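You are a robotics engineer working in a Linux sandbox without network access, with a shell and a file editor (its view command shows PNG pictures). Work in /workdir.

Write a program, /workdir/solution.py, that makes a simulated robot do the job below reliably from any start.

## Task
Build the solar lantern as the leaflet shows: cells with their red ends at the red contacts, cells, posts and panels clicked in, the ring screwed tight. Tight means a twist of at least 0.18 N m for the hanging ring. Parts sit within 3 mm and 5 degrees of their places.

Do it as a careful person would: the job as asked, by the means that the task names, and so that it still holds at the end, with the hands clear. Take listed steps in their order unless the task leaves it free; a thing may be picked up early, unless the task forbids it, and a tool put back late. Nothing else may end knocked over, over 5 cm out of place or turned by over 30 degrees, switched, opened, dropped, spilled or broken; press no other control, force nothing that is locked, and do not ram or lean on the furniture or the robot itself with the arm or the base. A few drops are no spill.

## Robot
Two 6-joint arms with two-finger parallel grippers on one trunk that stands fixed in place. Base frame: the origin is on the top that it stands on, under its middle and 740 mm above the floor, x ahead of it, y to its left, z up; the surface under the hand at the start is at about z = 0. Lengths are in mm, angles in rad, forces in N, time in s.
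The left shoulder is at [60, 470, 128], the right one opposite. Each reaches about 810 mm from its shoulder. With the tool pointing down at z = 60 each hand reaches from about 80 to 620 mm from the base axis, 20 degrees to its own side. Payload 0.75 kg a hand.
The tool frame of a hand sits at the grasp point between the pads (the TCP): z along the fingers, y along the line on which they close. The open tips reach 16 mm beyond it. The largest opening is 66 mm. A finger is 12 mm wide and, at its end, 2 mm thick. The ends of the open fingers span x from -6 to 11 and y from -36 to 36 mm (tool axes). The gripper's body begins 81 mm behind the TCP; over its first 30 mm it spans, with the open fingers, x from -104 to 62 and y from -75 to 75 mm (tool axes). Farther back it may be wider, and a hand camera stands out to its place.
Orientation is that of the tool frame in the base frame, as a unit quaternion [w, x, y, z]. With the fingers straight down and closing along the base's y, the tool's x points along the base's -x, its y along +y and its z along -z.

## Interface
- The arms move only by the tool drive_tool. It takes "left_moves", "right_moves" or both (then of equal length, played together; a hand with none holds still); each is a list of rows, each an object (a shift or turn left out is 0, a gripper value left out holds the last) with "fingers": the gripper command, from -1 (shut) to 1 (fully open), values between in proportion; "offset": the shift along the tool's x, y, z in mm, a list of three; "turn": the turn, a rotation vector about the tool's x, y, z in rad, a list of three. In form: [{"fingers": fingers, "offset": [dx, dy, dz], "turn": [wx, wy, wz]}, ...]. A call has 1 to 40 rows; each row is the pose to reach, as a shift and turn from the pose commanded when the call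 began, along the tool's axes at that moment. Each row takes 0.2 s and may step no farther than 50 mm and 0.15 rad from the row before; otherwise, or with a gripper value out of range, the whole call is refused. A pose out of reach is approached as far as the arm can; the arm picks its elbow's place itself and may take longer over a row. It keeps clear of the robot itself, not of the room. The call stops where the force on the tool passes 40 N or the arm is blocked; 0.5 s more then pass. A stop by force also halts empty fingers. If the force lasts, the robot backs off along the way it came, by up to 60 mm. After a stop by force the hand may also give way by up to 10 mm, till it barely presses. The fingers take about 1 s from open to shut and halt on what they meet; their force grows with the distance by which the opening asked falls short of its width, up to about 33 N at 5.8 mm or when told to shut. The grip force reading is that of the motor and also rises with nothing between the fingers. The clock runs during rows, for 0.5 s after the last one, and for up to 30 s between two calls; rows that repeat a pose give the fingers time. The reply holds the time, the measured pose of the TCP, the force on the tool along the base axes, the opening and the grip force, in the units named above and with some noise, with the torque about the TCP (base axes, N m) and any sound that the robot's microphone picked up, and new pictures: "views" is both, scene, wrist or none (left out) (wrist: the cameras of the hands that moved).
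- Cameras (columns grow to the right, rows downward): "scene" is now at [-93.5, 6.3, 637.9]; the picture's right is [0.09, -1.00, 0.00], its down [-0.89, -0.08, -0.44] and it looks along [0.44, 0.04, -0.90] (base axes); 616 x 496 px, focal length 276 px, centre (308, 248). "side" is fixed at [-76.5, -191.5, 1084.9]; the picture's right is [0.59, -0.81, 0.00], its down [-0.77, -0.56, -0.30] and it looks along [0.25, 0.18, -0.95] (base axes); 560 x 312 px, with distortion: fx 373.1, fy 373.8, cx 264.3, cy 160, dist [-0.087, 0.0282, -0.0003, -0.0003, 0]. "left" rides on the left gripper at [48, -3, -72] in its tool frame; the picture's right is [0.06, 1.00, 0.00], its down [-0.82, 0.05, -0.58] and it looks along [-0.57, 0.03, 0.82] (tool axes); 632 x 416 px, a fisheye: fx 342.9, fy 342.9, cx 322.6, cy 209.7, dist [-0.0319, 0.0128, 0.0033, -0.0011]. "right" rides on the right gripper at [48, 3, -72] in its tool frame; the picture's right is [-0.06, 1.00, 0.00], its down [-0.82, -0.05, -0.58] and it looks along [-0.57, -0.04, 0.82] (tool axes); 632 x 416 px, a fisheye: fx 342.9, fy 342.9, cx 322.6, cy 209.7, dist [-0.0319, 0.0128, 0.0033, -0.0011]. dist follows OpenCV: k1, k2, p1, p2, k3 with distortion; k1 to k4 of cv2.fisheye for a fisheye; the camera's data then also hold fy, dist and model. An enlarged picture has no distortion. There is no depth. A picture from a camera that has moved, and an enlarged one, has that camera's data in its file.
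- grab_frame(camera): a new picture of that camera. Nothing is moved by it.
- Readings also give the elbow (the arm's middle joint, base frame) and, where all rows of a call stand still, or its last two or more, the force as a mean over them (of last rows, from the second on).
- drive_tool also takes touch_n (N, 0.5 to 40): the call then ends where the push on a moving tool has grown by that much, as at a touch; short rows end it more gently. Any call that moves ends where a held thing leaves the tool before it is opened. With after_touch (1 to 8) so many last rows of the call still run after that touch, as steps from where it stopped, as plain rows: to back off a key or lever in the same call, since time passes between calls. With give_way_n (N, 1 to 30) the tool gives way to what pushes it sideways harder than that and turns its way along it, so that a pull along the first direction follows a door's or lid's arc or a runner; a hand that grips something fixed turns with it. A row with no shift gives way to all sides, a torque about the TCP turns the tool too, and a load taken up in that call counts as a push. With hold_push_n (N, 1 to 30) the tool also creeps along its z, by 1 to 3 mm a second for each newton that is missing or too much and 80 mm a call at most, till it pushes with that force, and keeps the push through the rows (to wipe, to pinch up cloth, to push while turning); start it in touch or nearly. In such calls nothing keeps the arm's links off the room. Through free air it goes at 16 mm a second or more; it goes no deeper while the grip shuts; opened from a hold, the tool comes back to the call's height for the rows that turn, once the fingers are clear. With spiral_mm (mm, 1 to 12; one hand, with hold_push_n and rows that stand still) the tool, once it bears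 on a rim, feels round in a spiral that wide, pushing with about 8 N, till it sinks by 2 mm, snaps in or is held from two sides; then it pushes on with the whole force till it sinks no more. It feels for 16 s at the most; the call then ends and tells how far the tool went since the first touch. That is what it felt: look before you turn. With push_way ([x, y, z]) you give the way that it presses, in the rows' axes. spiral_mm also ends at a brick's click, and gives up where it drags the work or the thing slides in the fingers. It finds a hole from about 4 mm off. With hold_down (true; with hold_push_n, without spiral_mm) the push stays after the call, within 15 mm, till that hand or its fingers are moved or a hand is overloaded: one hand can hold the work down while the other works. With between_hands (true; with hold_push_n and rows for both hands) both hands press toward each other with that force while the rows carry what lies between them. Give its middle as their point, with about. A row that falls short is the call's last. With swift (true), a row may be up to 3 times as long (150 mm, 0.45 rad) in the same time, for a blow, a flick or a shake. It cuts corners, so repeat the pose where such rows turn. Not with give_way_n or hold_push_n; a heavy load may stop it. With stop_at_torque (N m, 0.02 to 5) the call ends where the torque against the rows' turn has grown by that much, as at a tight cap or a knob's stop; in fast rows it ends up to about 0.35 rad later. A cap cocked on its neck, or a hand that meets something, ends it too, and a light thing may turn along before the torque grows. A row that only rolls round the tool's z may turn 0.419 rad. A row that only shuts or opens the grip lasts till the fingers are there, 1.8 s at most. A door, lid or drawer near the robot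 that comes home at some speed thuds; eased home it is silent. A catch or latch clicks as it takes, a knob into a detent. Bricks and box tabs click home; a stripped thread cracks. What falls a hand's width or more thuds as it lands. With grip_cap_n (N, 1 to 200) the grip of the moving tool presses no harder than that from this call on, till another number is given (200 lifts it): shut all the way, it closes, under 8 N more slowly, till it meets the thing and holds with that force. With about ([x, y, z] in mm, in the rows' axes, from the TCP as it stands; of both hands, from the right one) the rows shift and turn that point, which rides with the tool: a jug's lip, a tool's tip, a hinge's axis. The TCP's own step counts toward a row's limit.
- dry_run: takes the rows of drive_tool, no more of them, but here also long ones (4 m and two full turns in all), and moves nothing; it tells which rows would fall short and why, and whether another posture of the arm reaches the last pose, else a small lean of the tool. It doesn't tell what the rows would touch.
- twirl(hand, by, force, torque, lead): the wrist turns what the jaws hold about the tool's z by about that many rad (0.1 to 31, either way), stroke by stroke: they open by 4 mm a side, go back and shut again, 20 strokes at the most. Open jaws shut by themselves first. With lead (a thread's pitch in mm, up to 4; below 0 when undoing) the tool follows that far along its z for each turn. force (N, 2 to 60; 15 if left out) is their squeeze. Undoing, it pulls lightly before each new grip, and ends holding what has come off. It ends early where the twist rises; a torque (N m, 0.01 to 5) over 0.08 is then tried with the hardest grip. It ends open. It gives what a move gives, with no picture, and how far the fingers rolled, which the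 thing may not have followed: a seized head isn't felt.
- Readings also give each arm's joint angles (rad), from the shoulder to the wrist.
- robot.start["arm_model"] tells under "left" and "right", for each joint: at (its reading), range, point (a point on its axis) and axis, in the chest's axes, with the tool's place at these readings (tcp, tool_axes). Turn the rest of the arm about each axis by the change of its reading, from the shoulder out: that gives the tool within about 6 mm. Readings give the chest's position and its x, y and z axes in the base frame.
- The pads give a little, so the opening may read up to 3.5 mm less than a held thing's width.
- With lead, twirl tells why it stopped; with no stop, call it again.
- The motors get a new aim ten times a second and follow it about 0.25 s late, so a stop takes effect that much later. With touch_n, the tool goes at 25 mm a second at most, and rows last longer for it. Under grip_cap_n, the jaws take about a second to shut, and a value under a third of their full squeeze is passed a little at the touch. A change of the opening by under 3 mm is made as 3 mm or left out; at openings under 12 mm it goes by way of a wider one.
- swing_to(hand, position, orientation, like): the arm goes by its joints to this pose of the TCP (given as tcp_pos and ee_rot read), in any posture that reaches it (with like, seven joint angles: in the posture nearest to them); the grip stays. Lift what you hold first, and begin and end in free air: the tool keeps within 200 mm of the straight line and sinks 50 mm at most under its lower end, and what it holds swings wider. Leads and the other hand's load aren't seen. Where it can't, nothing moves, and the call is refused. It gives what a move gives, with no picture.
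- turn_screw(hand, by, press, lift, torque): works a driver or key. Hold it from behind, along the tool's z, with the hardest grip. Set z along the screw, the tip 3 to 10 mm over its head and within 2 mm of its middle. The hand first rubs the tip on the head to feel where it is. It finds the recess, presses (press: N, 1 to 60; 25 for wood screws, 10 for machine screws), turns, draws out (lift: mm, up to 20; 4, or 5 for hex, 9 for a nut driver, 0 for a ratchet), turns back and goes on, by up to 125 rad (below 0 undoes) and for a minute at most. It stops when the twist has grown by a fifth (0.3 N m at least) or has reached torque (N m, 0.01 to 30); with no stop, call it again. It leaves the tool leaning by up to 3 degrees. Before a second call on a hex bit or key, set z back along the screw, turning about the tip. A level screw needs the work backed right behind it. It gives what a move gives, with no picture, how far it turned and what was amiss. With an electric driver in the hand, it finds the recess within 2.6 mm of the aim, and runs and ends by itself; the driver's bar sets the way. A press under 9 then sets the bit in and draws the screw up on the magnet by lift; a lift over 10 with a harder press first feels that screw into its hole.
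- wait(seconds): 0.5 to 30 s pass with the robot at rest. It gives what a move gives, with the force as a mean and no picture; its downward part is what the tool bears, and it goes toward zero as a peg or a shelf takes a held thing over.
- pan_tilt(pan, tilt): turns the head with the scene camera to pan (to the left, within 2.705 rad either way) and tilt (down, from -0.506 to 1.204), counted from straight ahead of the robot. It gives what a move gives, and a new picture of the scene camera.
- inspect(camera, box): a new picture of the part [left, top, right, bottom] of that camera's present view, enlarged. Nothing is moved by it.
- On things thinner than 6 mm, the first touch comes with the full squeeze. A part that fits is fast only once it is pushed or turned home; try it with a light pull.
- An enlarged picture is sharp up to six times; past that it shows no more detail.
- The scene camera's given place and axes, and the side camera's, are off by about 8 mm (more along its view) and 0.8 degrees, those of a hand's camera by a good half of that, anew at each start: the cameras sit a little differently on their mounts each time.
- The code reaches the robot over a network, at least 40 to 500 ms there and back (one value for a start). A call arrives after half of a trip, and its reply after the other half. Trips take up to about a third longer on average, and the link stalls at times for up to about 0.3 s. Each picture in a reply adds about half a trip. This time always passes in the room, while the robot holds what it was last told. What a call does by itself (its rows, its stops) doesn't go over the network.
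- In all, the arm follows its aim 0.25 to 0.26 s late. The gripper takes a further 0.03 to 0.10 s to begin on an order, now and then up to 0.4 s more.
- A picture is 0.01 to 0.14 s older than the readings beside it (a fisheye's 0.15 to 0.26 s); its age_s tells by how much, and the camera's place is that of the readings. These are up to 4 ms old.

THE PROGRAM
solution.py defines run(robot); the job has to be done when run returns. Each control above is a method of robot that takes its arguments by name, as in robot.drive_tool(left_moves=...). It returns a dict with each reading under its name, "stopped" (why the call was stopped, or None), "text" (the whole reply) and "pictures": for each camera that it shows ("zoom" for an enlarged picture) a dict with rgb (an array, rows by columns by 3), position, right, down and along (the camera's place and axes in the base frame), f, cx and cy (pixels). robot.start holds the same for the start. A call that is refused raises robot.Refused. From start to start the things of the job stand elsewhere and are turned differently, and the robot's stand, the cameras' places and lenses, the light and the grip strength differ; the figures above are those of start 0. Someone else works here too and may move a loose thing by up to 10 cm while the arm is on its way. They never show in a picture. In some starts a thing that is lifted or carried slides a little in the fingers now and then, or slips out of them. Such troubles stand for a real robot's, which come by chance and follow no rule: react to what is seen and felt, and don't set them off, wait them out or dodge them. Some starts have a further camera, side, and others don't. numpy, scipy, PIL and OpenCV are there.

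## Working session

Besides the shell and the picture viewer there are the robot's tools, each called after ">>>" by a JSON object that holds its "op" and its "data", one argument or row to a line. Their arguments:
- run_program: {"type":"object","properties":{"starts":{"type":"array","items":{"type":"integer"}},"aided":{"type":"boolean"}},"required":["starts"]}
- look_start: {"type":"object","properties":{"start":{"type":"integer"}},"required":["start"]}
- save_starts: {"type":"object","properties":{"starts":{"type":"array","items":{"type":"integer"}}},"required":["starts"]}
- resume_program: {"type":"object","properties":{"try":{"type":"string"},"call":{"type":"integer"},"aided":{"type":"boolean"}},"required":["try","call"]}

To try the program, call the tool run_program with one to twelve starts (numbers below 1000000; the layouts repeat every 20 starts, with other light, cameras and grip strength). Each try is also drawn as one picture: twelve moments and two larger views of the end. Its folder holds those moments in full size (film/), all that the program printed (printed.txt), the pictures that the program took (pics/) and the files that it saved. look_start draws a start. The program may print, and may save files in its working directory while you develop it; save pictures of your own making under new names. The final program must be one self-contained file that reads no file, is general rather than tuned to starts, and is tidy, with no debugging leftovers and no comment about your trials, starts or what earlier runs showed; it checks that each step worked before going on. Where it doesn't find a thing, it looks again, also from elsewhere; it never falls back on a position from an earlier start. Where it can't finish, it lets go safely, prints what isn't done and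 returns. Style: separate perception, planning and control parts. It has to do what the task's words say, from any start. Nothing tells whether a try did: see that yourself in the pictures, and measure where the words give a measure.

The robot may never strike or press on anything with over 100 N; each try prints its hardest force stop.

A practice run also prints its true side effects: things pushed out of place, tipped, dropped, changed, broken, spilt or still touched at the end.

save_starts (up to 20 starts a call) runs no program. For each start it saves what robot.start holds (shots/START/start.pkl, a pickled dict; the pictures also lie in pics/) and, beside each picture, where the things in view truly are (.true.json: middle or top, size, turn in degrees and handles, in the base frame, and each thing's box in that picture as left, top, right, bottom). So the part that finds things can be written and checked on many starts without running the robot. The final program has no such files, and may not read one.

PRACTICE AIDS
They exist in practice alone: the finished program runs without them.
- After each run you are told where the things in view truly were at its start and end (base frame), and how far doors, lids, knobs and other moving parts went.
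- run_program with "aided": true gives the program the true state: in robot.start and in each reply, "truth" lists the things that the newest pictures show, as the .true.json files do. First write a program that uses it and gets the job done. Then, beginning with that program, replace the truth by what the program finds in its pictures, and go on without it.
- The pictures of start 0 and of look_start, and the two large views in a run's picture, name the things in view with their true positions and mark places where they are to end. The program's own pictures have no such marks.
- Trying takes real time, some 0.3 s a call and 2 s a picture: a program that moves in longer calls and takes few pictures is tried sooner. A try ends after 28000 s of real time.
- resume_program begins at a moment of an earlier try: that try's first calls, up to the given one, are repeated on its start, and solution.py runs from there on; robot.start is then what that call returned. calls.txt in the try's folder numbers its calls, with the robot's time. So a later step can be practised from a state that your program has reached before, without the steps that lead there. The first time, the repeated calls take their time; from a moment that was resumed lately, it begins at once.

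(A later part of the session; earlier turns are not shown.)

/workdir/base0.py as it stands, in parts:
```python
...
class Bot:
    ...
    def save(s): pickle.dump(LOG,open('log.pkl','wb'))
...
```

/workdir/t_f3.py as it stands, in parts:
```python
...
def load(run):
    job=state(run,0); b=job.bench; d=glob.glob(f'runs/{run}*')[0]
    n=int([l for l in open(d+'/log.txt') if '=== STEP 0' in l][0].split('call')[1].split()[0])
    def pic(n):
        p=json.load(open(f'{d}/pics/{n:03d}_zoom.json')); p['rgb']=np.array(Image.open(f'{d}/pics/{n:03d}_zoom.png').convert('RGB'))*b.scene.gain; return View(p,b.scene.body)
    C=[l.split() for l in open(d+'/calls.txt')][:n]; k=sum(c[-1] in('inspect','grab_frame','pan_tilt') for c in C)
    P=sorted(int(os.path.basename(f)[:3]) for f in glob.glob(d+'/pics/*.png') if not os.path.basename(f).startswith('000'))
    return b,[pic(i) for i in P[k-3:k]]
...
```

```bash
cd /workdir && cat src/e_kin.py
```

```text
# ---------------------------------------------------------------- planning: kinematics

JOINTS = [0, 1, 3, 4, 5, 6]
ELBOW_LIMIT = -548.0    # a wall stands to the right of the work top


class Chain:
    """An arm's six joints as its motors reckon them."""

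    def __init__(self, model, chest):
        self.zero = np.array(model["at"])[JOINTS]
        self.limits = np.array(model["range"])[JOINTS]
        self.points = np.array(model["point"])[JOINTS] + chest
        self.axes = unit(np.array(model["axis"])[JOINTS])
        self.tip = Pose(np.add(model["tcp"], chest), from_axes(*model["tool_axes"]))
        self.handedness = np.sign(self.axes[5] @ self.tip.R[:, 2])     # of the last joint, about the tool's z

    def walk(self, q):
        """The joints' axes and points, and the tool's pose."""
        R, shift = np.eye(3), np.zeros(3)
        axes, points = np.empty((6, 3)), np.empty((6, 3))
        for i, angle in enumerate(q - self.zero):
            axes[i], points[i] = R @ self.axes[i], R @ self.points[i] + shift
            R = R @ rot(self.axes[i] * angle)
            shift = points[i] - R @ self.points[i]
        return axes, points, Pose(shift, R) @ self.tip

    def pose(self, q):
        return self.walk(q)[2]

    def jacobian(self, q, point):
        """How a point that rides with the tool shifts and turns with each joint."""
        axes, points, _ = self.walk(q)
        return np.vstack([np.cross(axes, point - points).T, axes.T])

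    def weight(self, q):
        """The torques, in N m, that the arm's own weight puts on its joints."""
        axes, points, tool = self.walk(q)
        torques = np.zeros(6)
        for newtons, place, carriers in ((6.5, points[2], 2), (2.0, points[4], 3), (7.0, tool([-8, 0, -125]), 6)):
            torques[:carriers] -= newtons * np.cross(axes, place - points)[:carriers, 2] / 1000
        return torques

    def seed(self, pose):
        """Joints that reach toward the pose with the elbow up."""
        foot = self.points[0]
        azimuth = [np.arctan2(p[1] - foot[1], p[0] - foot[0]) for p in (pose([0, 0, -200]), self.points[4])]
        waist = self.zero[0] + self.axes[0, 2] * wrap(azimuth[0] - azimuth[1], 2 * np.pi)
        q = np.array([waist, 0, 1.6, 0, 1.5, 0])
        axes, _, tool = self.walk(q)
        between = tool.R.T @ pose.R
        q[5] = np.arctan2(between[1, 0] - between[0, 1], between[0, 0] + between[1, 1]) * (axes[5] @ tool.R[:, 2])
        return q

    def solve(self, pose, near=None):
        """The joints for a pose, next to near if that is given; None if there are none."""
        q = self.seed(pose) if near is None else np.array(near, float)
        for _ in range(25):
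            axes, points, tool = self.walk(q)
            miss = np.r_[(pose.p - tool.p) / 300, rotvec(pose.R @ tool.R.T)]
            if np.abs(miss).max() < 1e-6:
                return q if near is not None else np.r_[q[:5], wrap(q[5], 2 * np.pi)]
            J = np.vstack([np.cross(axes, tool.p - points).T / 300, axes.T])
            step = np.linalg.solve(J.T @ J + 1e-6 * np.eye(6), J.T @ miss)
            q += step * min(1.0, 0.5 / np.abs(step).max())
        return None


class Hand:
    """Where one gripper truly is: its chain, with the joints' offsets that were found by sight."""

    def __init__(self, side, start):
        self.side = side
        self.chain = Chain(start["arm_model"][side], np.array(start["chest position"]))
        self.offsets = np.zeros(6)
        self.q, self.width, self.load = self.chain.zero, WIDEST, None
        self.tool = Body(palm_shape())
        self.mount = self.chain.tip.inv() @ camera_pose(start["pictures"][side])
        self.camera = Body(lens_shape(), self.mount, self.tool)
        self.fingers = [Body(finger_shape(s), parent=self.tool) for s in SIDES]
        self.pinch = Body(local=PINCH, parent=self.tool)
        self.bodies = [self.tool, self.camera] + self.fingers
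        self.update(self.q, WIDEST)

    @property
    def foot(self):
        return self.chain.points[0] * [1, 1, 0]

    @property
    def grip(self):
        """The tool's pose in the frame of the part that it holds."""
        return (self.pinch.local @ self.load.local).inv()

    def update(self, q, width):
        self.q, self.width = q, width
        self.tool.local = self.pose_at(q)
        for s, finger in zip(SIDES, self.fingers):
            finger.local = Pose([0, s * width / 2, 0])

    def drop(self):
        """The load has gone; till it is seen again it is taken to lie below."""
        part, pose = self.load, self.load.pose
        self.load, part.parent, part.local = None, None, flat(*pose.p[:2], part.kind.rest, pose.yaw)

    def pose_at(self, q):
        return self.chain.pose(q + self.offsets)

    def joints_for(self, pose, near=None):
        """The motor angles that put the tool at this pose, or None."""
        true = self.chain.solve(pose, None if near is None else near + self.offsets)
        return None if true is None else true - self.offsets

    def leeway(self, q):
        """How far, in rad, a posture is from the joints' limits, a straight elbow or wrist, and the wall."""
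        if q is None:
            return -1.0
        elbow = self.chain.walk(q + self.offsets)[1][2]
        limits = self.chain.limits
        return min(*(q - limits[:, 0]), *(limits[:, 1] - q), (q[2] - 0.4) / 3, q[4] - 0.3, (elbow[1] - ELBOW_LIMIT) / 300)

    def pieces(self, pose, width=None, loaded=True):
        """The shapes and poses of the gripper, and of its load, with the tool at this pose."""
        width = self.width if width is None else width
        pieces = [(self.tool.shape, pose), (self.camera.shape, pose @ self.camera.local)]
        pieces += [(finger.shape, pose @ Pose([0, s * width / 2, 0])) for s, finger in zip(SIDES, self.fingers)]
        if loaded and self.load:
            pieces.append((self.load.shape, pose @ self.grip.inv()))
        return pieces

    def imagined(self, pose, width, part=None, grip=None):
        """A copy of this hand at another pose, to plan with."""
        ghost = copy.copy(self)
        ghost.q, ghost.width = self.joints_for(pose), width
        ghost.pinch, ghost.load = Body(), part and Body(part.shape, grip.inv())
        return ghost

    def azimuth(self, point):
        """The direction, in degrees, from the shoulder to a point."""
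        return np.degrees(np.arctan2(point[1] - self.foot[1], point[0] - self.foot[0]))


# ---------------------------------------------------------------- planning: room, routes and grips

FOOT_RIM = 118.0
WORK_PLACE = np.array([205.0, 25.0, BASE.rest])
SLACK = 2.5     # how far the jaws open to let go
SIDESTEPS = [np.zeros(3)] + [rot_z(a) @ [r, 0, 0] for r in (25, 55, 110) for a in (180, 135, -135, 0, 90, -90, 45, -45)]


class Room:
    """Everything that a hand has to keep clear of."""

    def __init__(self, bodies):
        self.things = [(body.shape, body.pose.inv(), body.centre, body.pose(body.shape.skin)) for body in bodies]

    def clearance(self, pieces, enough=15.0):
        least = enough
        for shape, pose in pieces:
            corners, centre, into_piece = pose(shape.vertices), pose(shape.centre), pose.inv()
            low, high = corners.min(0) - enough, corners.max(0) + enough
            least = min(least, corners[:, 2].min())
            for other, into_other, middle, skin in self.things:
                if np.linalg.norm(middle - centre) < shape.radius + other.radius + enough:
                    near = skin[((skin > low) & (skin < high)).all(1)]
                    if len(near):
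                        least = min(least, shape.clearance(into_piece(near)).min())
                    least = min(least, other.clearance(into_other(corners)).min())
        return least


def stride(a, b):
    """The length of a step between two poses, with a turn counted at 200 mm a radian."""
    distance, angle = gap(a, b)
    return max(distance, 200 * np.radians(angle))


def straight(hand, q, goal):
    """Postures along a straight line from posture q to a pose; None if it leaves the arm's reach."""
    start, path = hand.pose_at(q), [q]
    for share in np.linspace(0, 1, int(stride(start, goal) / 8) + 2)[1:]:
        path.append(hand.joints_for(start.toward(goal, share), path[-1]))
        if path[-1] is None:
            return None
    return path


def plan_route(hand, room, goal):
    """Postures from the present one to the goal, with as wide a berth as can be had; None if there are none."""
    return next(filter(None, (route_over(hand, room, goal, margin) for margin in (12.0, 7.0, 4.0))), None)


def route_over(hand, room, goal, margin):
    """Up as far as need be, across, and down."""
    ends = [hand.q, hand.joints_for(goal)]
    if hand.leeway(ends[1]) < 0:
        return None
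    poses = [hand.pose_at(q) for q in ends]

    def clear(path, wanted):
        return (all(hand.leeway(q) > min(0, hand.leeway(hand.q)) - 0.02 for q in path)
                and all(room.clearance(hand.pieces(hand.pose_at(q))) >= wanted for q in path))

    def climb(q, pose, height):
        least = min(margin, room.clearance(hand.pieces(pose)) - 1.5)
        for aside in SIDESTEPS:
            above = pose.shifted(rot_z(hand.azimuth(pose.p)) @ aside).raised(max(0, height - pose.p[2]))
            if clear([hand.joints_for(above, q)], margin):
                path = straight(hand, q, above)
                if path and clear(path[1:-1], least):
                    return path
        return None

    lowest = min(pose.p[2] for pose in poses)
    for height in np.arange(lowest, max(lowest + 100, 360), 25):
        up = climb(ends[0], poses[0], height)
        down = up and climb(ends[1], poses[1], height)
        if down:
            count = int(np.abs(down[-1] - up[-1]) @ [30, 25, 20, 12, 12, 7]) + 3
            across = list(np.linspace(up[-1], down[-1], count))
            if clear(across, margin - 1):
                return up + across[1:-1] + down[::-1]
    return None


def ease(hand, room, stations, brush=0.0):
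    """How well the hand fits at each (pose, opening) of a list: more is better, below 0 it doesn't.

    It may brush things by so many mm."""
    q, leeway = None, 0.25
    for pose, _ in stations:
        q = hand.joints_for(pose, q)
        leeway = min(leeway, hand.leeway(q))
        if leeway < 0.02 - 0.008 * brush:
            return -1.0
    clearance = brush + min(room.clearance(hand.pieces(pose, width, loaded=False), 8.0) for pose, width in stations)
    return -1.0 if clearance < 0.2 else 1 + np.sqrt(clearance) + 4 * leeway - 0.15 * abs(q[3]) - 0.05 * abs(q[5])


def headroom(room, part):
    """How far a part has to rise to be clear of everything."""
    return next((h for h in range(0, 160, 10) if room.clearance([(part.shape, part.pose.raised(h))]) > 4), 0)


def way_out(hand, part):
    """The tool's poses that lift a part. One that lies under the rim of the arm's foot is tipped up and drawn out first."""
    tool, skin = hand.tool.pose, part.pose(part.shape.skin)
    reach = np.linalg.norm(skin[:, :2] - hand.foot[:2], axis=1)
    if reach.min() > FOOT_RIM or skin[:, 2].max() > 35:
        return [tool.raised(25)]
    along = unit(part.pose.R[:, 0] * [1, 1, 0])
    along *= np.sign(along @ (part.centre - hand.foot))
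    heel = Pose(skin[reach.argmin()])
    turn = np.cross(along, [0, 0, 1]) * 8 / (along @ (tool(FINGERTIP) - heel.p))
    tipped = (heel @ Pose(R=rot(turn)) @ heel.inv() @ tool).raised(2)
    drawn = tipped.shifted(along * (FOOT_RIM - reach.min() + 2))
    return [tipped, drawn, Pose(drawn.p, tool.R).raised(20)]


def backed(pose, distance):
    return pose @ Pose([0, 0, -distance])


def taking(kind, tool):
    """The (pose, opening) pairs that a hand goes through to take a part."""
    wide = min(kind.width + 12, WIDEST)
    return [(tool, wide), (tool.raised(25), kind.width), (backed(tool, 20), wide), (backed(tool, 45), WIDEST)]


def putting(kind, tool, entry):
    loose = kind.width + SLACK
    return [(tool, loose), (backed(tool, 15), loose), (backed(tool, 40), loose), (tool.raised(entry + kind.hover), kind.width)]


def ranked(hand, room, options, brush=0.0):
    """Those of the (choice, stations) options that fit, as (ease, choice), the easiest first."""
    eased = [(ease(hand, room, stations, brush), choice) for choice, stations in options]
    return sorted([entry for entry in eased if entry[0] >= 0], key=lambda entry: -entry[0])


def ways_to_put(hand, room, kind, grip, place, entry, brush=0.0):
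    """The poses in which a part, so gripped, can be put in a place."""
    poses = [place @ Pose(R=R) for R in kind.alike]
    return ranked(hand, room, [(pose, putting(kind, pose @ grip, entry)) for pose in poses], brush)


@dataclass
class Grasp:
    hand: Hand
    grip: Pose      # the tool in the part's frame
    take: Pose      # the turn that relabels the part's frame before it is taken
    put: Pose       # where the part is to end


def plan_grasp(hand, room, part, grips, place, entry):
    """The best way for a hand to take a part and put it in a place, or None."""
    kind, grasps = part.kind, []
    for grip in grips:
        takes = ranked(hand, room, [(Pose(R=R), taking(kind, part.pose @ Pose(R=R) @ grip)) for R in kind.alike])
        puts = takes and ways_to_put(hand, room, kind, grip, place, entry)
        if puts:
            grasps.append((takes[0][0] + puts[0][0] - 0.02 * (180 - grip.lean), Grasp(hand, grip, takes[0][1], puts[0][1])))
    for _, grasp in sorted(grasps, key=lambda entry: -entry[0]):
        lift = max(25, headroom(room, part))
        laden = hand.imagined((part.pose @ grasp.take @ grasp.grip).raised(lift), kind.width, part, grasp.grip)
        if laden.q is not None and plan_route(laden, room, (grasp.put @ grasp.grip).raised(entry + kind.hover)):
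            return grasp
    return None


def plan_fitting(hands, room, part, seat):
    """A grasp that takes a part to its seat, or None."""
    nearest = sorted(hands, key=lambda hand: np.linalg.norm(hand.foot - [seat.p, part.pose.p], axis=1).sum())
    return next(filter(None, (plan_grasp(hand, room, part, part.kind.grips, seat, part.kind.entry) for hand in nearest)), None)


def plan_approach(hand, room, seat):
    """The seat, turned so that the part in the hand can be brought to it with the most ease; None if it can't."""
    kind = hand.load.kind
    ways = [wound_back(hand, pose) if kind is RING else pose
            for _, pose in ways_to_put(hand, room, kind, hand.grip, seat, kind.entry, 2.0)]
    return next((pose for pose in ways if plan_route(hand, room, pose.raised(kind.entry + kind.hover) @ hand.grip)), None)


def plan_detour(hands, room, part, seat, spots):
    """A grasp that sets a part down on one of the spots, from where a new grasp takes it to its seat."""
    kind = part.kind
    for spot in spots if kind.stand is not None else ():
        for hand in hands:
            for turn in (0, 35, -35, 90):
                place = flat(*spot, kind.stand, hand.azimuth(spot) + turn)
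                grasp = plan_grasp(hand, room, part, kind.grips + kind.spare, place, 0)
                if grasp and plan_fitting(hands, room, Part(kind, grasp.put), seat):
                    return grasp
    return None


def plan_rest(hand, room, spots):
    """A place on one of the spots where the part in the hand can be set down, or None."""
    kind = hand.load.kind
    for spot in spots:
        place = flat(*spot, kind.stand or 0, hand.load.pose.yaw)
        for _, pose in ways_to_put(hand, room, kind, hand.grip, place, 0, 2.0):
            if plan_route(hand, room, pose.raised(10) @ hand.grip):
                return pose
    return None


def wound_back(hand, place):
    """A round part's place, turned so that the wrist has its whole range left to screw it in."""
    q = hand.joints_for(place @ hand.grip)
    q[5] = -hand.chain.handedness * (hand.chain.limits[5, 1] - 0.2)
    return flat(*place.p, (hand.pose_at(q) @ hand.grip.inv()).yaw)


def plan_push(hand, room, point):
    """The tool's pose that sets the shut fingertips on a point from above, or None."""
    for tilt in (0, 12, 24):
        leans = [rot_z(a) @ rot_y(tilt) @ rot_z(-a) for a in range(0, 360, 45 if tilt else 360)]
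        poses = [Pose(point, lean) @ grip(0, 0, hand.azimuth(point) + yaw) for lean in leans for yaw in range(0, 360, 45)]
        for _, pose in ranked(hand, room, [(pose, [(pose.raised(h), 0) for h in (6, 20)]) for pose in poses])[:3]:
            if plan_route(hand, room, pose.raised(20)):
                return pose
    return None


def tray_under(parts):
    """The tray that these parts wait on, taken to be a little wider than they stand."""
    corners = corners_of(parts)
    low, high = corners.min(0) - 20, corners.max(0) + 20
    return Body(Shape([block((low[0], high[0]), (low[1], high[1]), (0, 8), "slate")]))


def berth(points, bodies):
    """How far each point lies from the nearest of the bodies."""
    return np.min([body.shape.clearance(body.pose.inv()(points)) for body in bodies], axis=0)


def bare_spots(kind, bodies):
    """Places on the work top with room to set a part down, those near the robot first."""
    grid = np.array([[x, y, 4.0] for x in range(90, 300, 20) for y in range(-200, 201, 20)])
    reach = np.linalg.norm(kind.shape.vertices[:, :2], axis=1).max()
    return [point[:2] for point in grid[berth(grid, bodies) > max(33, 0.8 * reach + 5)]]


def plan_stand(base, home, bodies):
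    """Where the lantern had best stand: toward where both hands work at ease, but close to its home."""
    toward = WORK_PLACE - home.p
    best = home.p + unit(toward) * min(np.linalg.norm(toward), 42)
    footprint = base.shape.skin[base.shape.skin[:, 2] < 5]
    stand = base.pose
    for share in np.linspace(0, 1, 30)[1:]:
        further = base.pose.shifted((best - base.pose.p) * [share, share, 0])
        if berth(further(footprint), bodies).min() < min(12, berth(stand(footprint), bodies).min()):
            break
        stand = further
    return stand


def gaze(hand, point, yaw, tilt, distance):
    """The tool's pose that shows a point in the camera's free half, just beyond the fingertips."""
    R = hand_down(yaw, tilt)
    return Pose(point - R @ (hand.camera.local.p * [1, 0, 1] + distance * unit([-0.38, 0, 1])), R)
```

```bash
cd /workdir && sed -n 510,530p runs/030_start21/calls.txt | cut -c1-150; ls runs/030_start21/pics | awk -F_ '$1>=505 && $1<=535' | grep png; cat runs/030_start21/pics/526_zoom.json; cat shots/1/pics/000_scene.true.json | python3 -c "
import json,sys
d=json.load(sys.stdin)
T=d['things'] if isinstance(d,dict) else d
for t in T:
    if 'pane' in t['name'] or 'post' in t['name']: print(t)
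" | head -5
```

```text
510 862.3 s drive_tool
511 864.1 s drive_tool
512 865.4 s wait
513 865.7 s inspect
514 867.6 s drive_tool
515 869.8 s drive_tool
516 871.8 s drive_tool
517 873.1 s drive_tool
518 875.3 s drive_tool
519 876.6 s wait
520 876.9 s inspect
521 883.5 s drive_tool
522 884.8 s wait
523 885.1 s inspect
524 886.8 s wait
525 887.1 s inspect
526 887.6 s inspect
527 890.2 s drive_tool
528 891.6 s drive_tool
529 892.9 s wait
530 893.2 s inspect
505_zoom.png
509_zoom.png
510_zoom.png
522_zoom.png
529_zoom.png
532_zoom.png
534_zoom.png
535_zoom.png
{'name': 'wide frosted pane', 'centre': [201.0, 335.0, 50.0], 'size': [85.0, 3.0, 83.0], 'yaw': -88.0, 'tilt': 2, 'foot_top_z': [8.0, 91.0], 'box': [141, 219, 190, 237]}
{'name': 'narrow frosted pane', 'centre': [205.0, 225.0, 50.0], 'size': [65.0, 3.0, 83.0], 'yaw': -88.0, 'tilt': 2, 'foot_top_z': [8.0, 91.0], 'box': [193, 215, 229, 232]}
{'name': 'wide frosted pane', 'centre': [261.0, 337.0, 50.0], 'size': [85.0, 3.0, 83.0], 'yaw': -88.0, 'tilt': 2, 'foot_top_z': [8.0, 91.0], 'box': [144, 197, 192, 217]}
{'name': 'narrow frosted pane', 'centre': [265.0, 227.0, 50.0], 'size': [65.0, 3.0, 83.0], 'yaw': -88.0, 'tilt': 2, 'foot_top_z': [8.0, 91.0], 'box': [194, 193, 229, 212]}
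{'name': 'corner post', 'centre': [118.0, 351.0, 55.0], 'size': [12.0, 12.0, 93.0], 'yaw': -88.0, 'tilt': 0, 'foot_top_z': [9.0, 102.0], 'box': [140, 251, 166, 268]}cat: runs/030_start21/pics/526_zoom.json: No such file or directory
```

```bash
cd /workdir && ls runs/030_start21/pics | awk -F_ '$1>=520 && $1<=550' | grep png; python3 - <<'E'
from PIL import Image
import numpy as np
d='runs/030_start21/pics/'
ims=[Image.open(d+f'{n}_zoom.png').convert('RGB') for n in (522,534,535)]
print([i.size for i in ims])
a=np.array(ims[2]).astype(float); a=np.clip((a-100)*2.2,0,255).astype(np.uint8)
W=Image.new('RGB',(1900,1000))
W.paste(ims[0],(0,0)); W.paste(ims[1],(0,500)); 
W.paste(Image.fromarray(a).resize((a.shape[1]*2,a.shape[0]*2),Image.BICUBIC),(640,0))
W.save('v/a.png')
E
```

```text
522_zoom.png
529_zoom.png
532_zoom.png
534_zoom.png
535_zoom.png
540_zoom.png
541_zoom.png
548_zoom.png
549_zoom.png
[(632, 632), (632, 632), (616, 496)]
```

View /workdir/v/a.png

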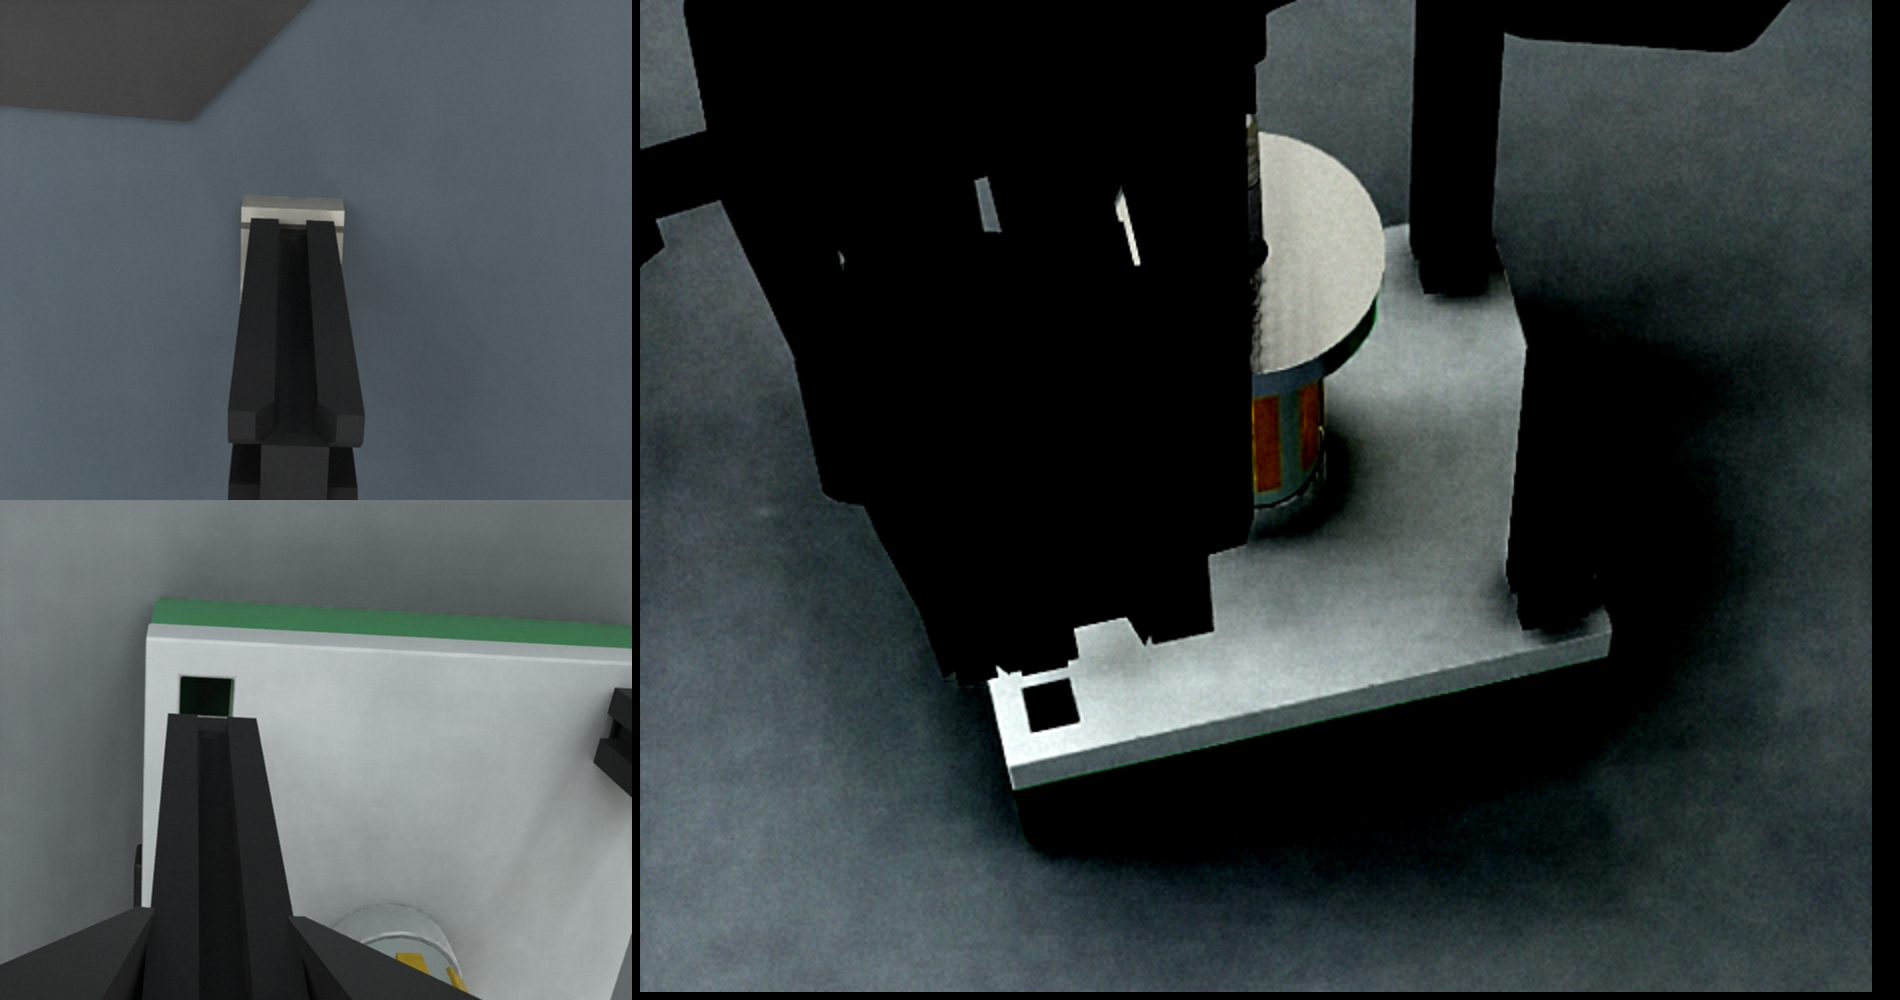

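```bash
cd /workdir && cat > pic.py <<'E'
import glob,os,sys
def picfile(run,call):
    d=glob.glob(f'/workdir/runs/{run}*')[0]
    calls=[int(l.split()[0]) for l in open(d+'/calls.txt') if l.split()[-1]=='inspect']
    fs=sorted(glob.glob(d+'/pics/*_zoom.png'),key=lambda f:int(os.path.basename(f).split('_')[0]))
    off=len(calls)-len(fs)
    return fs[calls.index(call)-off]
E
python3 - <<'E'
from PIL import Image
import numpy as np
from pic import *
ims=[Image.open(picfile('030_start21',n)).convert('RGB') for n in (513,523,526)]
print([picfile('030_start21',n) for n in (513,523,526)])
a=np.array(ims[2]).astype(float); a=np.clip((a-60)*1.7,0,255).astype(np.uint8)
W=Image.new('RGB',(1500,1000))
W.paste(ims[0].crop((220,0,380,632)).resize((250,1000)),(0,0)); W.paste(ims[1].crop((220,0,380,632)).resize((250,1000)),(250,0)); 
W.paste(Image.fromarray(a).crop((130,0,460,330)).resize((1000,1000),Image.BICUBIC),(500,0))
W.save('v/a.png')
E
```

```text
['/workdir/runs/030_start21/pics/560_zoom.png', '/workdir/runs/030_start21/pics/571_zoom.png', '/workdir/runs/030_start21/pics/574_zoom.png']
```

View /workdir/v/a.png

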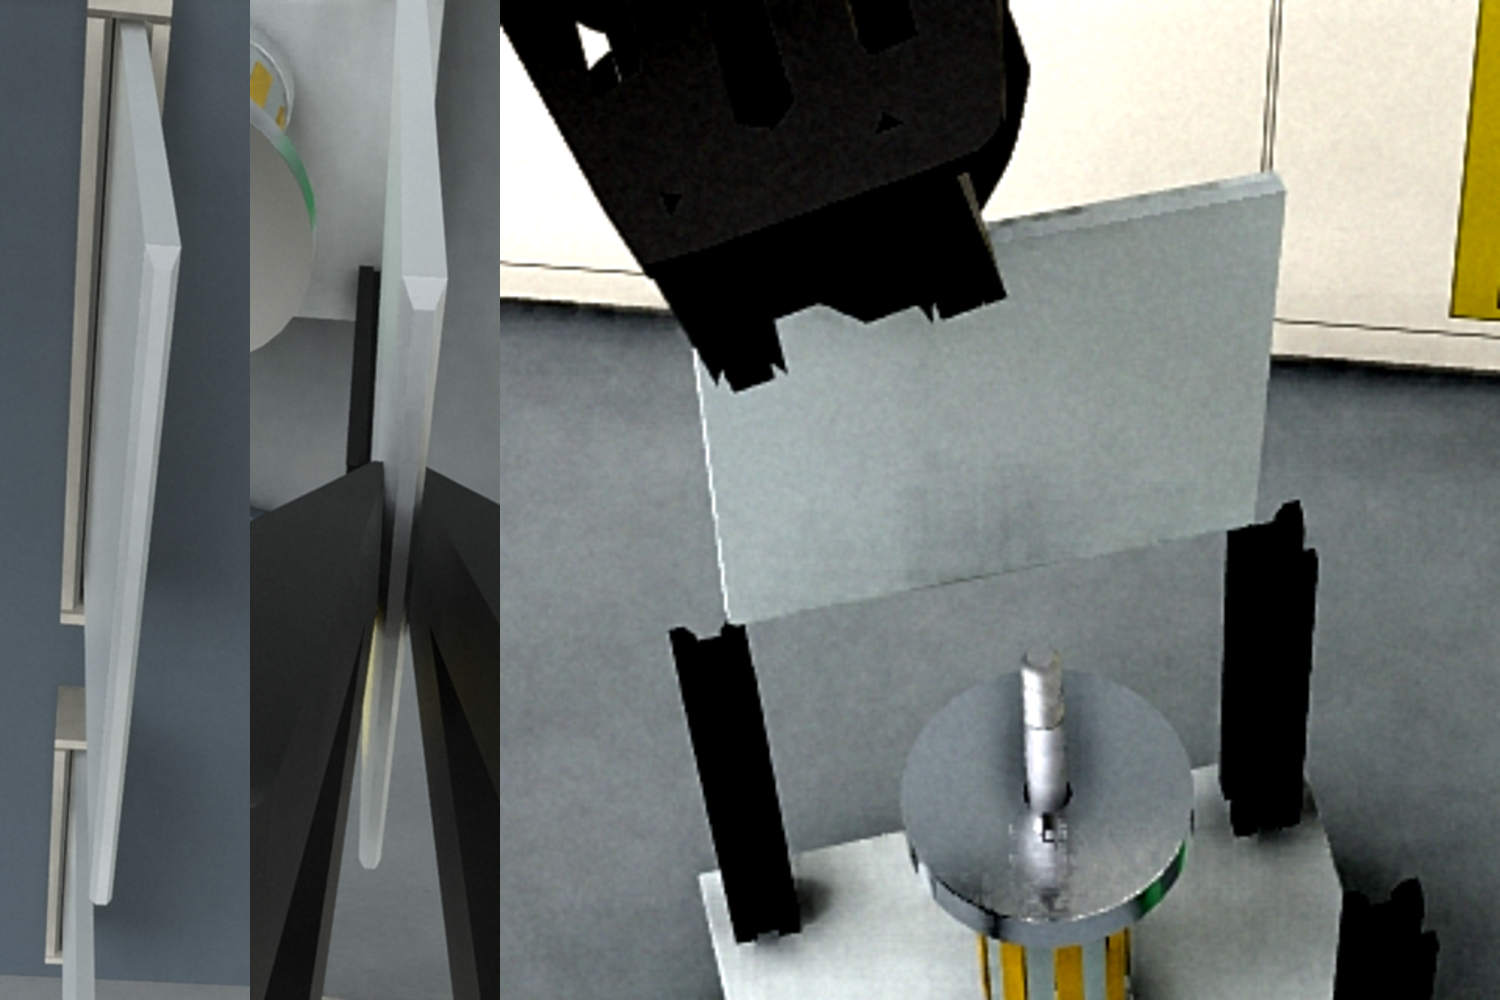

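```bash
cd /workdir && awk '$1>=531 && $1<=625' runs/030_start21/nudges.txt | sed 's/  */ /g; s/\[ /[/g' | cut -c1-170 | head -60
```

```text
532 l want [0. 0. 0. -2.9 -1.2 -0. ] got [0.4 -2.9 3.8 -2.1 -11.9 0.4] aim-q0 [0.8 -17.1 -10.6 -3.8 -11.8 -0.7] neutral-q [0.8 -17.1 -10.6 0.8 -5.3 -0.7]
533 l want [0. 0. 0. -1.5 6.8 -0. ] got [-0.6 0.4 -0.1 -2.8 8.7 -0.6] aim-q0 [0.3 -14.2 -14.4 -3.3 7.1 -1.1] neutral-q [0.8 -17.1 -10.6 0.4 -3.1 -0.7]
534 l want [0. 0. 0. 2.3 -1.8 -0. ] got [0.5 -0.4 -1.2 -0.1 -2.5 0.5] aim-q0 [0.9 -14.6 -14.2 4.9 -8.4 -0.5] neutral-q [0.8 -17.1 -10.6 1.1 -3.7 -0.7]
535 l want [0. 0. 0. 1.6 1.9 -0. ] got [0.2 1.3 -1.2 -0.1 -3.1 0.2] aim-q0 [0.4 -14.3 -13.1 5.1 1.1 -1. ] neutral-q [0.8 -17.1 -10.6 1.5 -3.2 -0.7]
536 l want [0. 0. 0. 0. 6.3 -0. ] got [0.2 -0.5 0.8 -2. 6.7 0.2] aim-q0 [0.2 -15.5 -11.8 1.9 9.2 -1.2] neutral-q [0.8 -17.1 -10.6 1.9 -1.2 -0.7]
537 l want [0. 0. 0. 3.1 -0. -0. ] got [-0. -0. -0.3 -0. 0.3 0. ] aim-q0 [0.1 -15. -12.7 7.3 -1.6 -1.4] neutral-q [0.8 -17.1 -10.6 1.9 -1.6 -0.7]
538 l want [0. 0. 0. 3.1 -0. -0. ] got [-0.5 0.2 -0.3 9.1 3.1 -0.6] aim-q0 [0.1 -15. -12.3 9.2 -1.9 -1.4] neutral-q [0.8 -17.1 -10.6 2.9 -1.6 -0.7]
539 l want [0. 0. 0. -5.2 -4.1 -0. ] got [0.1 0.5 -1. -5.1 -11.5 0.2] aim-q0 [0.6 -15.2 -12.1 -5.6 -9.6 -0.8] neutral-q [0.8 -17.1 -10.6 1.3 -1.7 -0.7]
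540 l want [0. 0. 0. -0. 8.4 -0. ] got [0. -0.7 1.3 -0. 3.4 0. ] aim-q0 [0.5 -15.6 -11.1 1.2 10.6 -1. ] neutral-q [0.8 -17.1 -10.6 1.2 0.7 -0.7]
541 l want [0. 0. 0. -0. 3.6 -0. ] got [-0. 0.2 0.2 -2. 4.6 -0. ] aim-q0 [0.4 -14.9 -12.4 1.2 8. -1. ] neutral-q [0.8 -17.1 -10.6 1.2 1.9 -0.7]
545 l want [0. 0. 0. 1.2 -3.9 0. ] got [0.3 0.2 -0.9 -0.1 0.7 0.3] aim-q0 [0.8 -15.3 -11.9 4.3 -4.6 1.4] neutral-q [0.8 -17.1 -10.6 1.2 1.9 -0.7]
546 l want [0. 0. 0. 0. -3.7 0. ] got [0.1 0.3 -0.7 -0. 0.4 0.1] aim-q0 [0.5 -15.5 -11. 1.4 -6.6 1.1] neutral-q [0.8 -17.1 -10.6 1.4 0.8 -0.7]
547 l want [0. 0. 0. 0. -3.4 0. ] got [0.6 -0.5 0.1 2.9 -7.6 0.6] aim-q0 [0.4 -15.8 -10.3 1.4 -8.3 1. ] neutral-q [0.8 -17.1 -10.6 1.4 -0.3 -0.7]
548 l want [0. 0. 0. -3.3 4.1 0. ] got [-0.7 1.2 -1. 0.2 3.8 -0.7] aim-q0 [-0.2 -15.3 -10.4 -4. 8.4 0.4] neutral-q [0.8 -17.1 -10.6 1.4 0.9 -0.7]
549 l want [0. 0. 0. -2.2 0. 0. ] got [0.6 -0.7 0.6 -0.2 4.1 0.6] aim-q0 [0.5 -16.5 -9.4 -4.2 1.3 1.1] neutral-q [0.8 -17.1 -10.6 0.8 1.4 -0.7]
550 l want [0. 0. 0. -3.1 -3.4 0. ] got [-0.6 -0.9 1.5 -4.8 -4.6 -0.6] aim-q0 [-0.1 -15.8 -10. -7. -5.9 0.5] neutral-q [0.8 -17.1 -10.6 -0.2 1.3 -0.7]
551 l want [0. 0. 0. 2.8 -0. 0. ] got [0.7 -0.3 0.9 6.8 -2.5 0.8] aim-q0 [0.5 -14.9 -11.5 6.3 1.2 1.1] neutral-q [0.8 -17.1 -10.6 0.7 1.2 -0.7]
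552 l want [0. 0. 0. -5.3 0. 0. ] got [-0.6 1. -2. -6.9 3.1 -0.6] aim-q0 [-0.3 -14.6 -12.4 -7.5 3.8 0.3] neutral-q [0.8 -17.1 -10.6 -1. 1.2 -0.7]
553 l want [0. 0. 0. 2.5 0. 0. ] got [0.9 -0.5 0.7 -2.2 1.8 0.9] aim-q0 [0.3 -15.5 -10.3 2.8 0.7 0.9] neutral-q [0.8 -17.1 -10.6 -0.2 1.3 -0.7]
554 l want [0. 0. 0. 3.1 -2.3 0. ] got [-0. -0. -0.3 -0. 0.3 0. ] aim-q0 [-0.6 -15. -11. 5.2 -4.9 -0.1] neutral-q [0.8 -17.1 -10.6 0.7 1.3 -0.7]
558 l want [0. 0. 0. 3.2 -1.5 0. ] got [0.1 -0.4 -0. -0. -0.6 0.1] aim-q0 [-0.7 -15.3 -10.3 5.3 -4.2 -0.2] neutral-q [0.8 -17.1 -10.6 0.7 1.2 -0.7]
559 l want [0. 0. 0. 3. -0. 0.] got [0.1 -0.5 0.6 -0. -0.2 0.1] aim-q0 [-0.8 -14.9 -10.3 7. 1. -0.2] neutral-q [0.8 -17.1 -10.6 1.6 1. -0.7]
560 l want [0. 0. 0. 2.8 -1.4 0. ] got [-0. 1.3 -2.1 -0. 2.8 0. ] aim-q0 [-0.9 -14.5 -10.9 8.5 -4.6 -0.4] neutral-q [0.8 -17.1 -10.6 2.5 1. -0.7]
561 l want [0. 0. 0. 2.8 -2. 0. ] got [-0.4 -0.3 -0.3 9.1 3.6 -0.4] aim-q0 [-0.9 -15.8 -8.8 10.2 -6.3 -0.4] neutral-q [0.8 -17.1 -10.6 3.4 0.5 -0.7]
562 l want [0. 0. 0. -5.6 -5.2 0. ] got [0.3 -1.2 1.3 -5.1 -2.1 0.2] aim-q0 [-0.5 -15.5 -8.4 -6.3 -12.8 0. ] neutral-q [0.8 -17. -10.6 1.7 -1.1 -0.7]
563 l want [0. 0. 0. -0. -4.5 0. ] got [-0.4 0.7 -1.2 -1.9 -11.4 -0.4] aim-q0 [-0.8 -14.3 -9.7 1.4 -14.8 -0.2] neutral-q [0.8 -17.1 -10.6 1.4 -2.6 -0.7]
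564 l want [0. 0. 0. 0. 8.3 0. ] got [-0.1 -0.9 1.9 2. 13. -0.1] aim-q0 [-0.4 -15. -8.5 3.3 13.4 0.2] neutral-q [0.8 -17. -10.6 1.4 -0.1 -0.7]
565 l want [0. 0. 0. -0. -6.8 0. ] got [0.5 1.7 -3.1 2.9 -5.6 0.6] aim-q0 [-0.3 -14. -10.4 1.3 -12.2 0.3] neutral-q [0.8 -17.1 -10.6 1.4 -2.2 -0.7]
566 l want [0. 0. 0. -4. 0. 0.] got [-1. -1.1 2.1 -7.7 -3. -1. ] aim-q0 [-0.8 -15.7 -7.3 -5.3 -1.6 -0.3] neutral-q [0.8 -17.1 -10.6 1.4 -1.6 -0.7]
567 l want [0. 0. 0. 5.5 2.8 0. ] got [0.7 -0.1 0.5 6.8 -0.4 0.7] aim-q0 [0.2 -14.6 -9.4 9.5 3.9 0.8] neutral-q [0.8 -17.1 -10.6 3. -1.6 -0.7]
568 l want [0. 20.4 0. 0. 0. 0. ] got [0.4 8.3 -1.6 2.9 -2.7 2.5] aim-q0 [-0.5 14.8 -10. 3. -1.6 0.1] neutral-q [0.8 -17.2 -10.6 3.1 -1.6 -0.7]
570 l want [-0. -7.3 -0. -0. -0. -0. ] got [-0.1 -5.9 -0.6 2. 4.5 -0.1] aim-q0 [-1. -36. -10.6 2.2 -1.5 -0.5] neutral-q [0.8 -17.1 -10.6 3.1 -1.5 -0.7]
575 l want [0. 0. 0. 4.5 -0. -0. ] got [-0.2 0.4 -1.1 9.1 2.7 -0.2] aim-q0 [1.1 -18. -9.6 8.6 -2.6 -0.8] neutral-q [1.1 -18. -9.6 3.2 -2.6 -0.9]
576 l want [0. 0. 0. -4.2 -2.3 -0. ] got [-0. -0. -0.3 -0. 0.3 0. ] aim-q0 [1.3 -18.4 -8.6 -1.9 -6.4 -0.6] neutral-q [1.1 -18. -9.6 2. -2.6 -0.9]
577 l want [0. 0. 0. -4.2 -2.3 -0. ] got [0.5 -0.6 1. -5.1 -2.5 -1.5] aim-q0 [1.3 -18.4 -8.2 -4.4 -7.8 -0.6] neutral-q [1.1 -18. -9.6 0.7 -3.3 -0.9]
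581 l want [0. 0. 0. -0. -1. -0.] got [-0.2 0.1 -0.5 0.1 0.4 1.8] aim-q0 [0.9 -17.9 -9.2 0.7 -7. 0.9] neutral-q [1.1 -18. -9.6 0.7 -3.6 -0.9]
582 l want [0. 17.5 0. 0. 0. 0. ] got [0.3 10.3 -8. -0.1 0.6 0.3] aim-q0 [1.1 10.2 -8.7 0.7 -3.8 -0.8] neutral-q [1.1 -18.2 -9.6 0.7 -3.8 -0.9]
584 l want [-0. -7.4 -0. -0. -0. -0. ] got [0.1 -6.7 -0.8 -0. 1.5 0.1] aim-q0 [1.4 -36.3 -9.6 -0.4 -3.7 -0.6] neutral-q [1.1 -18.1 -9.6 0.7 -3.8 -0.9]
588 l want [0. 0. 0. -2.8 -0. -6.5] got [-0.6 -1. 0.9 -0.8 -2.8 -4.6] aim-q0 [1.1 -18.1 -8.8 -3. -5.7 -13.1] neutral-q [1.1 -18.1 -9.6 0.7 -3.8 -0.8]
589 l want [0. 0. 0. -0. 1.2 -0. ] got [-0. -1.9 3.6 -2. -7.7 -0. ] aim-q0 [1.7 -17.1 -9.6 0.4 0.1 -1.6] neutral-q [1.1 -18.1 -9.7 0.4 -3.9 -1.6]
590 l want [0. 0. 0. 0. 5.2 -0. ] got [0.2 -0.1 0.5 -0.1 -0.4 0.2] aim-q0 [1.7 -15.2 -13.2 2.4 7.2 -1.6] neutral-q [1.1 -18.1 -9.7 0.4 -2.3 -1.6]
591 l want [0. 0. 0. 0. 5. -0.] got [0.2 0.6 -1. -0.1 9.4 0.2] aim-q0 [1.5 -15. -13.7 2.5 10.1 -1.8] neutral-q [1.1 -18. -9.6 0.4 -0.7 -1.6]
592 l want [0. 0. 0. 0. -3.4 -0. ] got [0. 0.9 -1.7 3. -2.2 0. ] aim-q0 [1.3 -15.7 -12.7 2.5 -9.9 -2. ] neutral-q [1.1 -18.1 -9.6 0.4 -1.8 -1.6]
593 l want [0. 0. 0. -2.6 0. -0. ] got [-0.2 -1.7 2. -3. -4.3 -0.2] aim-q0 [1.3 -16.5 -11. -3.3 -1.6 -2. ] neutral-q [1.1 -18. -9.7 0.4 -1.6 -1.6]
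594 l want [0. 0. 0. 0. 2.8 -0. ] got [-0.3 1.2 -0.6 0.1 1.4 -0.3] aim-q0 [1.4 -14.8 -13. 0.6 5.8 -1.9] neutral-q [1.1 -18.1 -9.6 0.6 -1.6 -1.6]
595 l want [0. 0. 0. 0. 2. -0.] got [0.1 -0.4 1.8 -2. 5.7 0.1] aim-q0 [1.7 -16. -12.4 0.5 6.3 -1.6] neutral-q [1.1 -18. -9.6 0.6 -0.9 -1.6]
596 l want [0. 0. 0. 3. -5.5 -0. ] got [0.7 0.2 -0.4 3.8 -2.8 0.7] aim-q0 [1.6 -15.5 -14.2 4.5 -11.7 -1.7] neutral-q [1.1 -18. -9.6 0.6 -2.6 -1.6]
597 l want [0. 0. 0. -0. -2.3 -0. ] got [0. 0.5 -1.9 -2. -7.6 0.1] aim-q0 [0.9 -15.7 -13.8 0. -9.9 -2.4] neutral-q [1.1 -18.1 -9.7 -0. -3.4 -1.6]
601 l want [0. 0. 0. -0. 6.8 -0. ] got [-0.1 -0.9 1.7 0. 6.2 -0.1] aim-q0 [0.9 -16.3 -11.8 2. 7.8 -2.5] neutral-q [1.1 -18. -9.6 -0. -3.3 -1.6]
602 l want [0. 0. 0. -0. -1.1 -0. ] got [0.3 -0.3 0.2 2.9 -5. 0.4] aim-q0 [1. -15.4 -13.6 2. -8.7 -2.3] neutral-q [1.1 -18.1 -9.7 0. -3.7 -1.6]
603 l want [0. 0. 0. -4.2 3.6 -0. ] got [0.1 0.2 -0.6 -10. 3.4 0.2] aim-q0 [0.7 -15.1 -13.8 -4.6 3.8 -2.7] neutral-q [1.1 -18. -9.6 -0. -2.6 -1.6]
604 l want [0. 0. 0. 5.5 0. -0. ] got [0.2 -0.1 0.2 -0.1 -0.1 0.2] aim-q0 [0.5 -15.4 -13.2 5.9 -2.4 -2.8] neutral-q [1.1 -18. -9.6 1.6 -2.4 -1.6]
605 l want [0. 0. 0. 5.2 0. -0. ] got [-0.3 0.6 -1.2 3.6 -6.3 -2.4] aim-q0 [0.3 -15.2 -13.4 8.6 -2.3 -3.1] neutral-q [1.1 -18.1 -9.7 3.2 -2.5 -1.6]
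606 l want [0. 0. 0. 2.1 8.3 -0. ] got [0.9 0. 0.5 3.7 10.5 1. ] aim-q0 [0.6 -15.8 -12.2 6.9 9. -0.7] neutral-q [1.1 -18. -9.6 3.9 -2.3 -1.6]
607 l want [0. 0. 0. -3.3 -2.8 -0. ] got [-0.3 -0.2 -0.5 0.1 -12.3 -0.3] aim-q0 [-0.3 -15.8 -12.7 -0.3 -8.2 -1.6] neutral-q [1.1 -18.1 -9.7 2.9 -3.3 -1.6]
608 l want [0. 0. 0. -2.8 10.1 -0. ] got [-0.1 -0.8 1.4 0. 5.4 -0.2] aim-q0 [0. -15.6 -12.2 -1.5 9.2 -1.3] neutral-q [1.1 -18. -9.7 2.1 -0.8 -1.6]
609 l want [0. 0. 0. -2.5 3.2 -0. ] got [-0.1 -1.7 2.9 0. -2.1 -0.1] aim-q0 [0.1 -14.8 -13.6 -2.8 4.2 -1.1] neutral-q [1.1 -18. -9.7 1.3 0.1 -1.6]
610 l want [0. 0. 0. -2.4 2.4 -0. ] got [-0. 1.3 -2.5 -0. 3.1 0. ] aim-q0 [0.2 -13. -16.4 -4.1 4.8 -1. ] neutral-q [1.1 -18. -9.7 0.6 0.9 -1.6]
614 l want [0. 0. 0. -1.3 1.4 -0. ] got [-0. -0. -0.3 -0. 0.3 0. ] aim-q0 [0.4 -14.5 -13.5 -3. 3.8 -0.8] neutral-q [1.1 -18. -9.7 0.6 0.9 -1.6]
615 l want [0. 0. 0. -1.3 1.4 -0. ] got [0. 0. 0. 0. 0. 0.] aim-q0 [0.4 -14.5 -13.2 -3.7 4.6 -0.8] neutral-q [1.1 -18. -9.7 0.2 1.3 -1.6]
```

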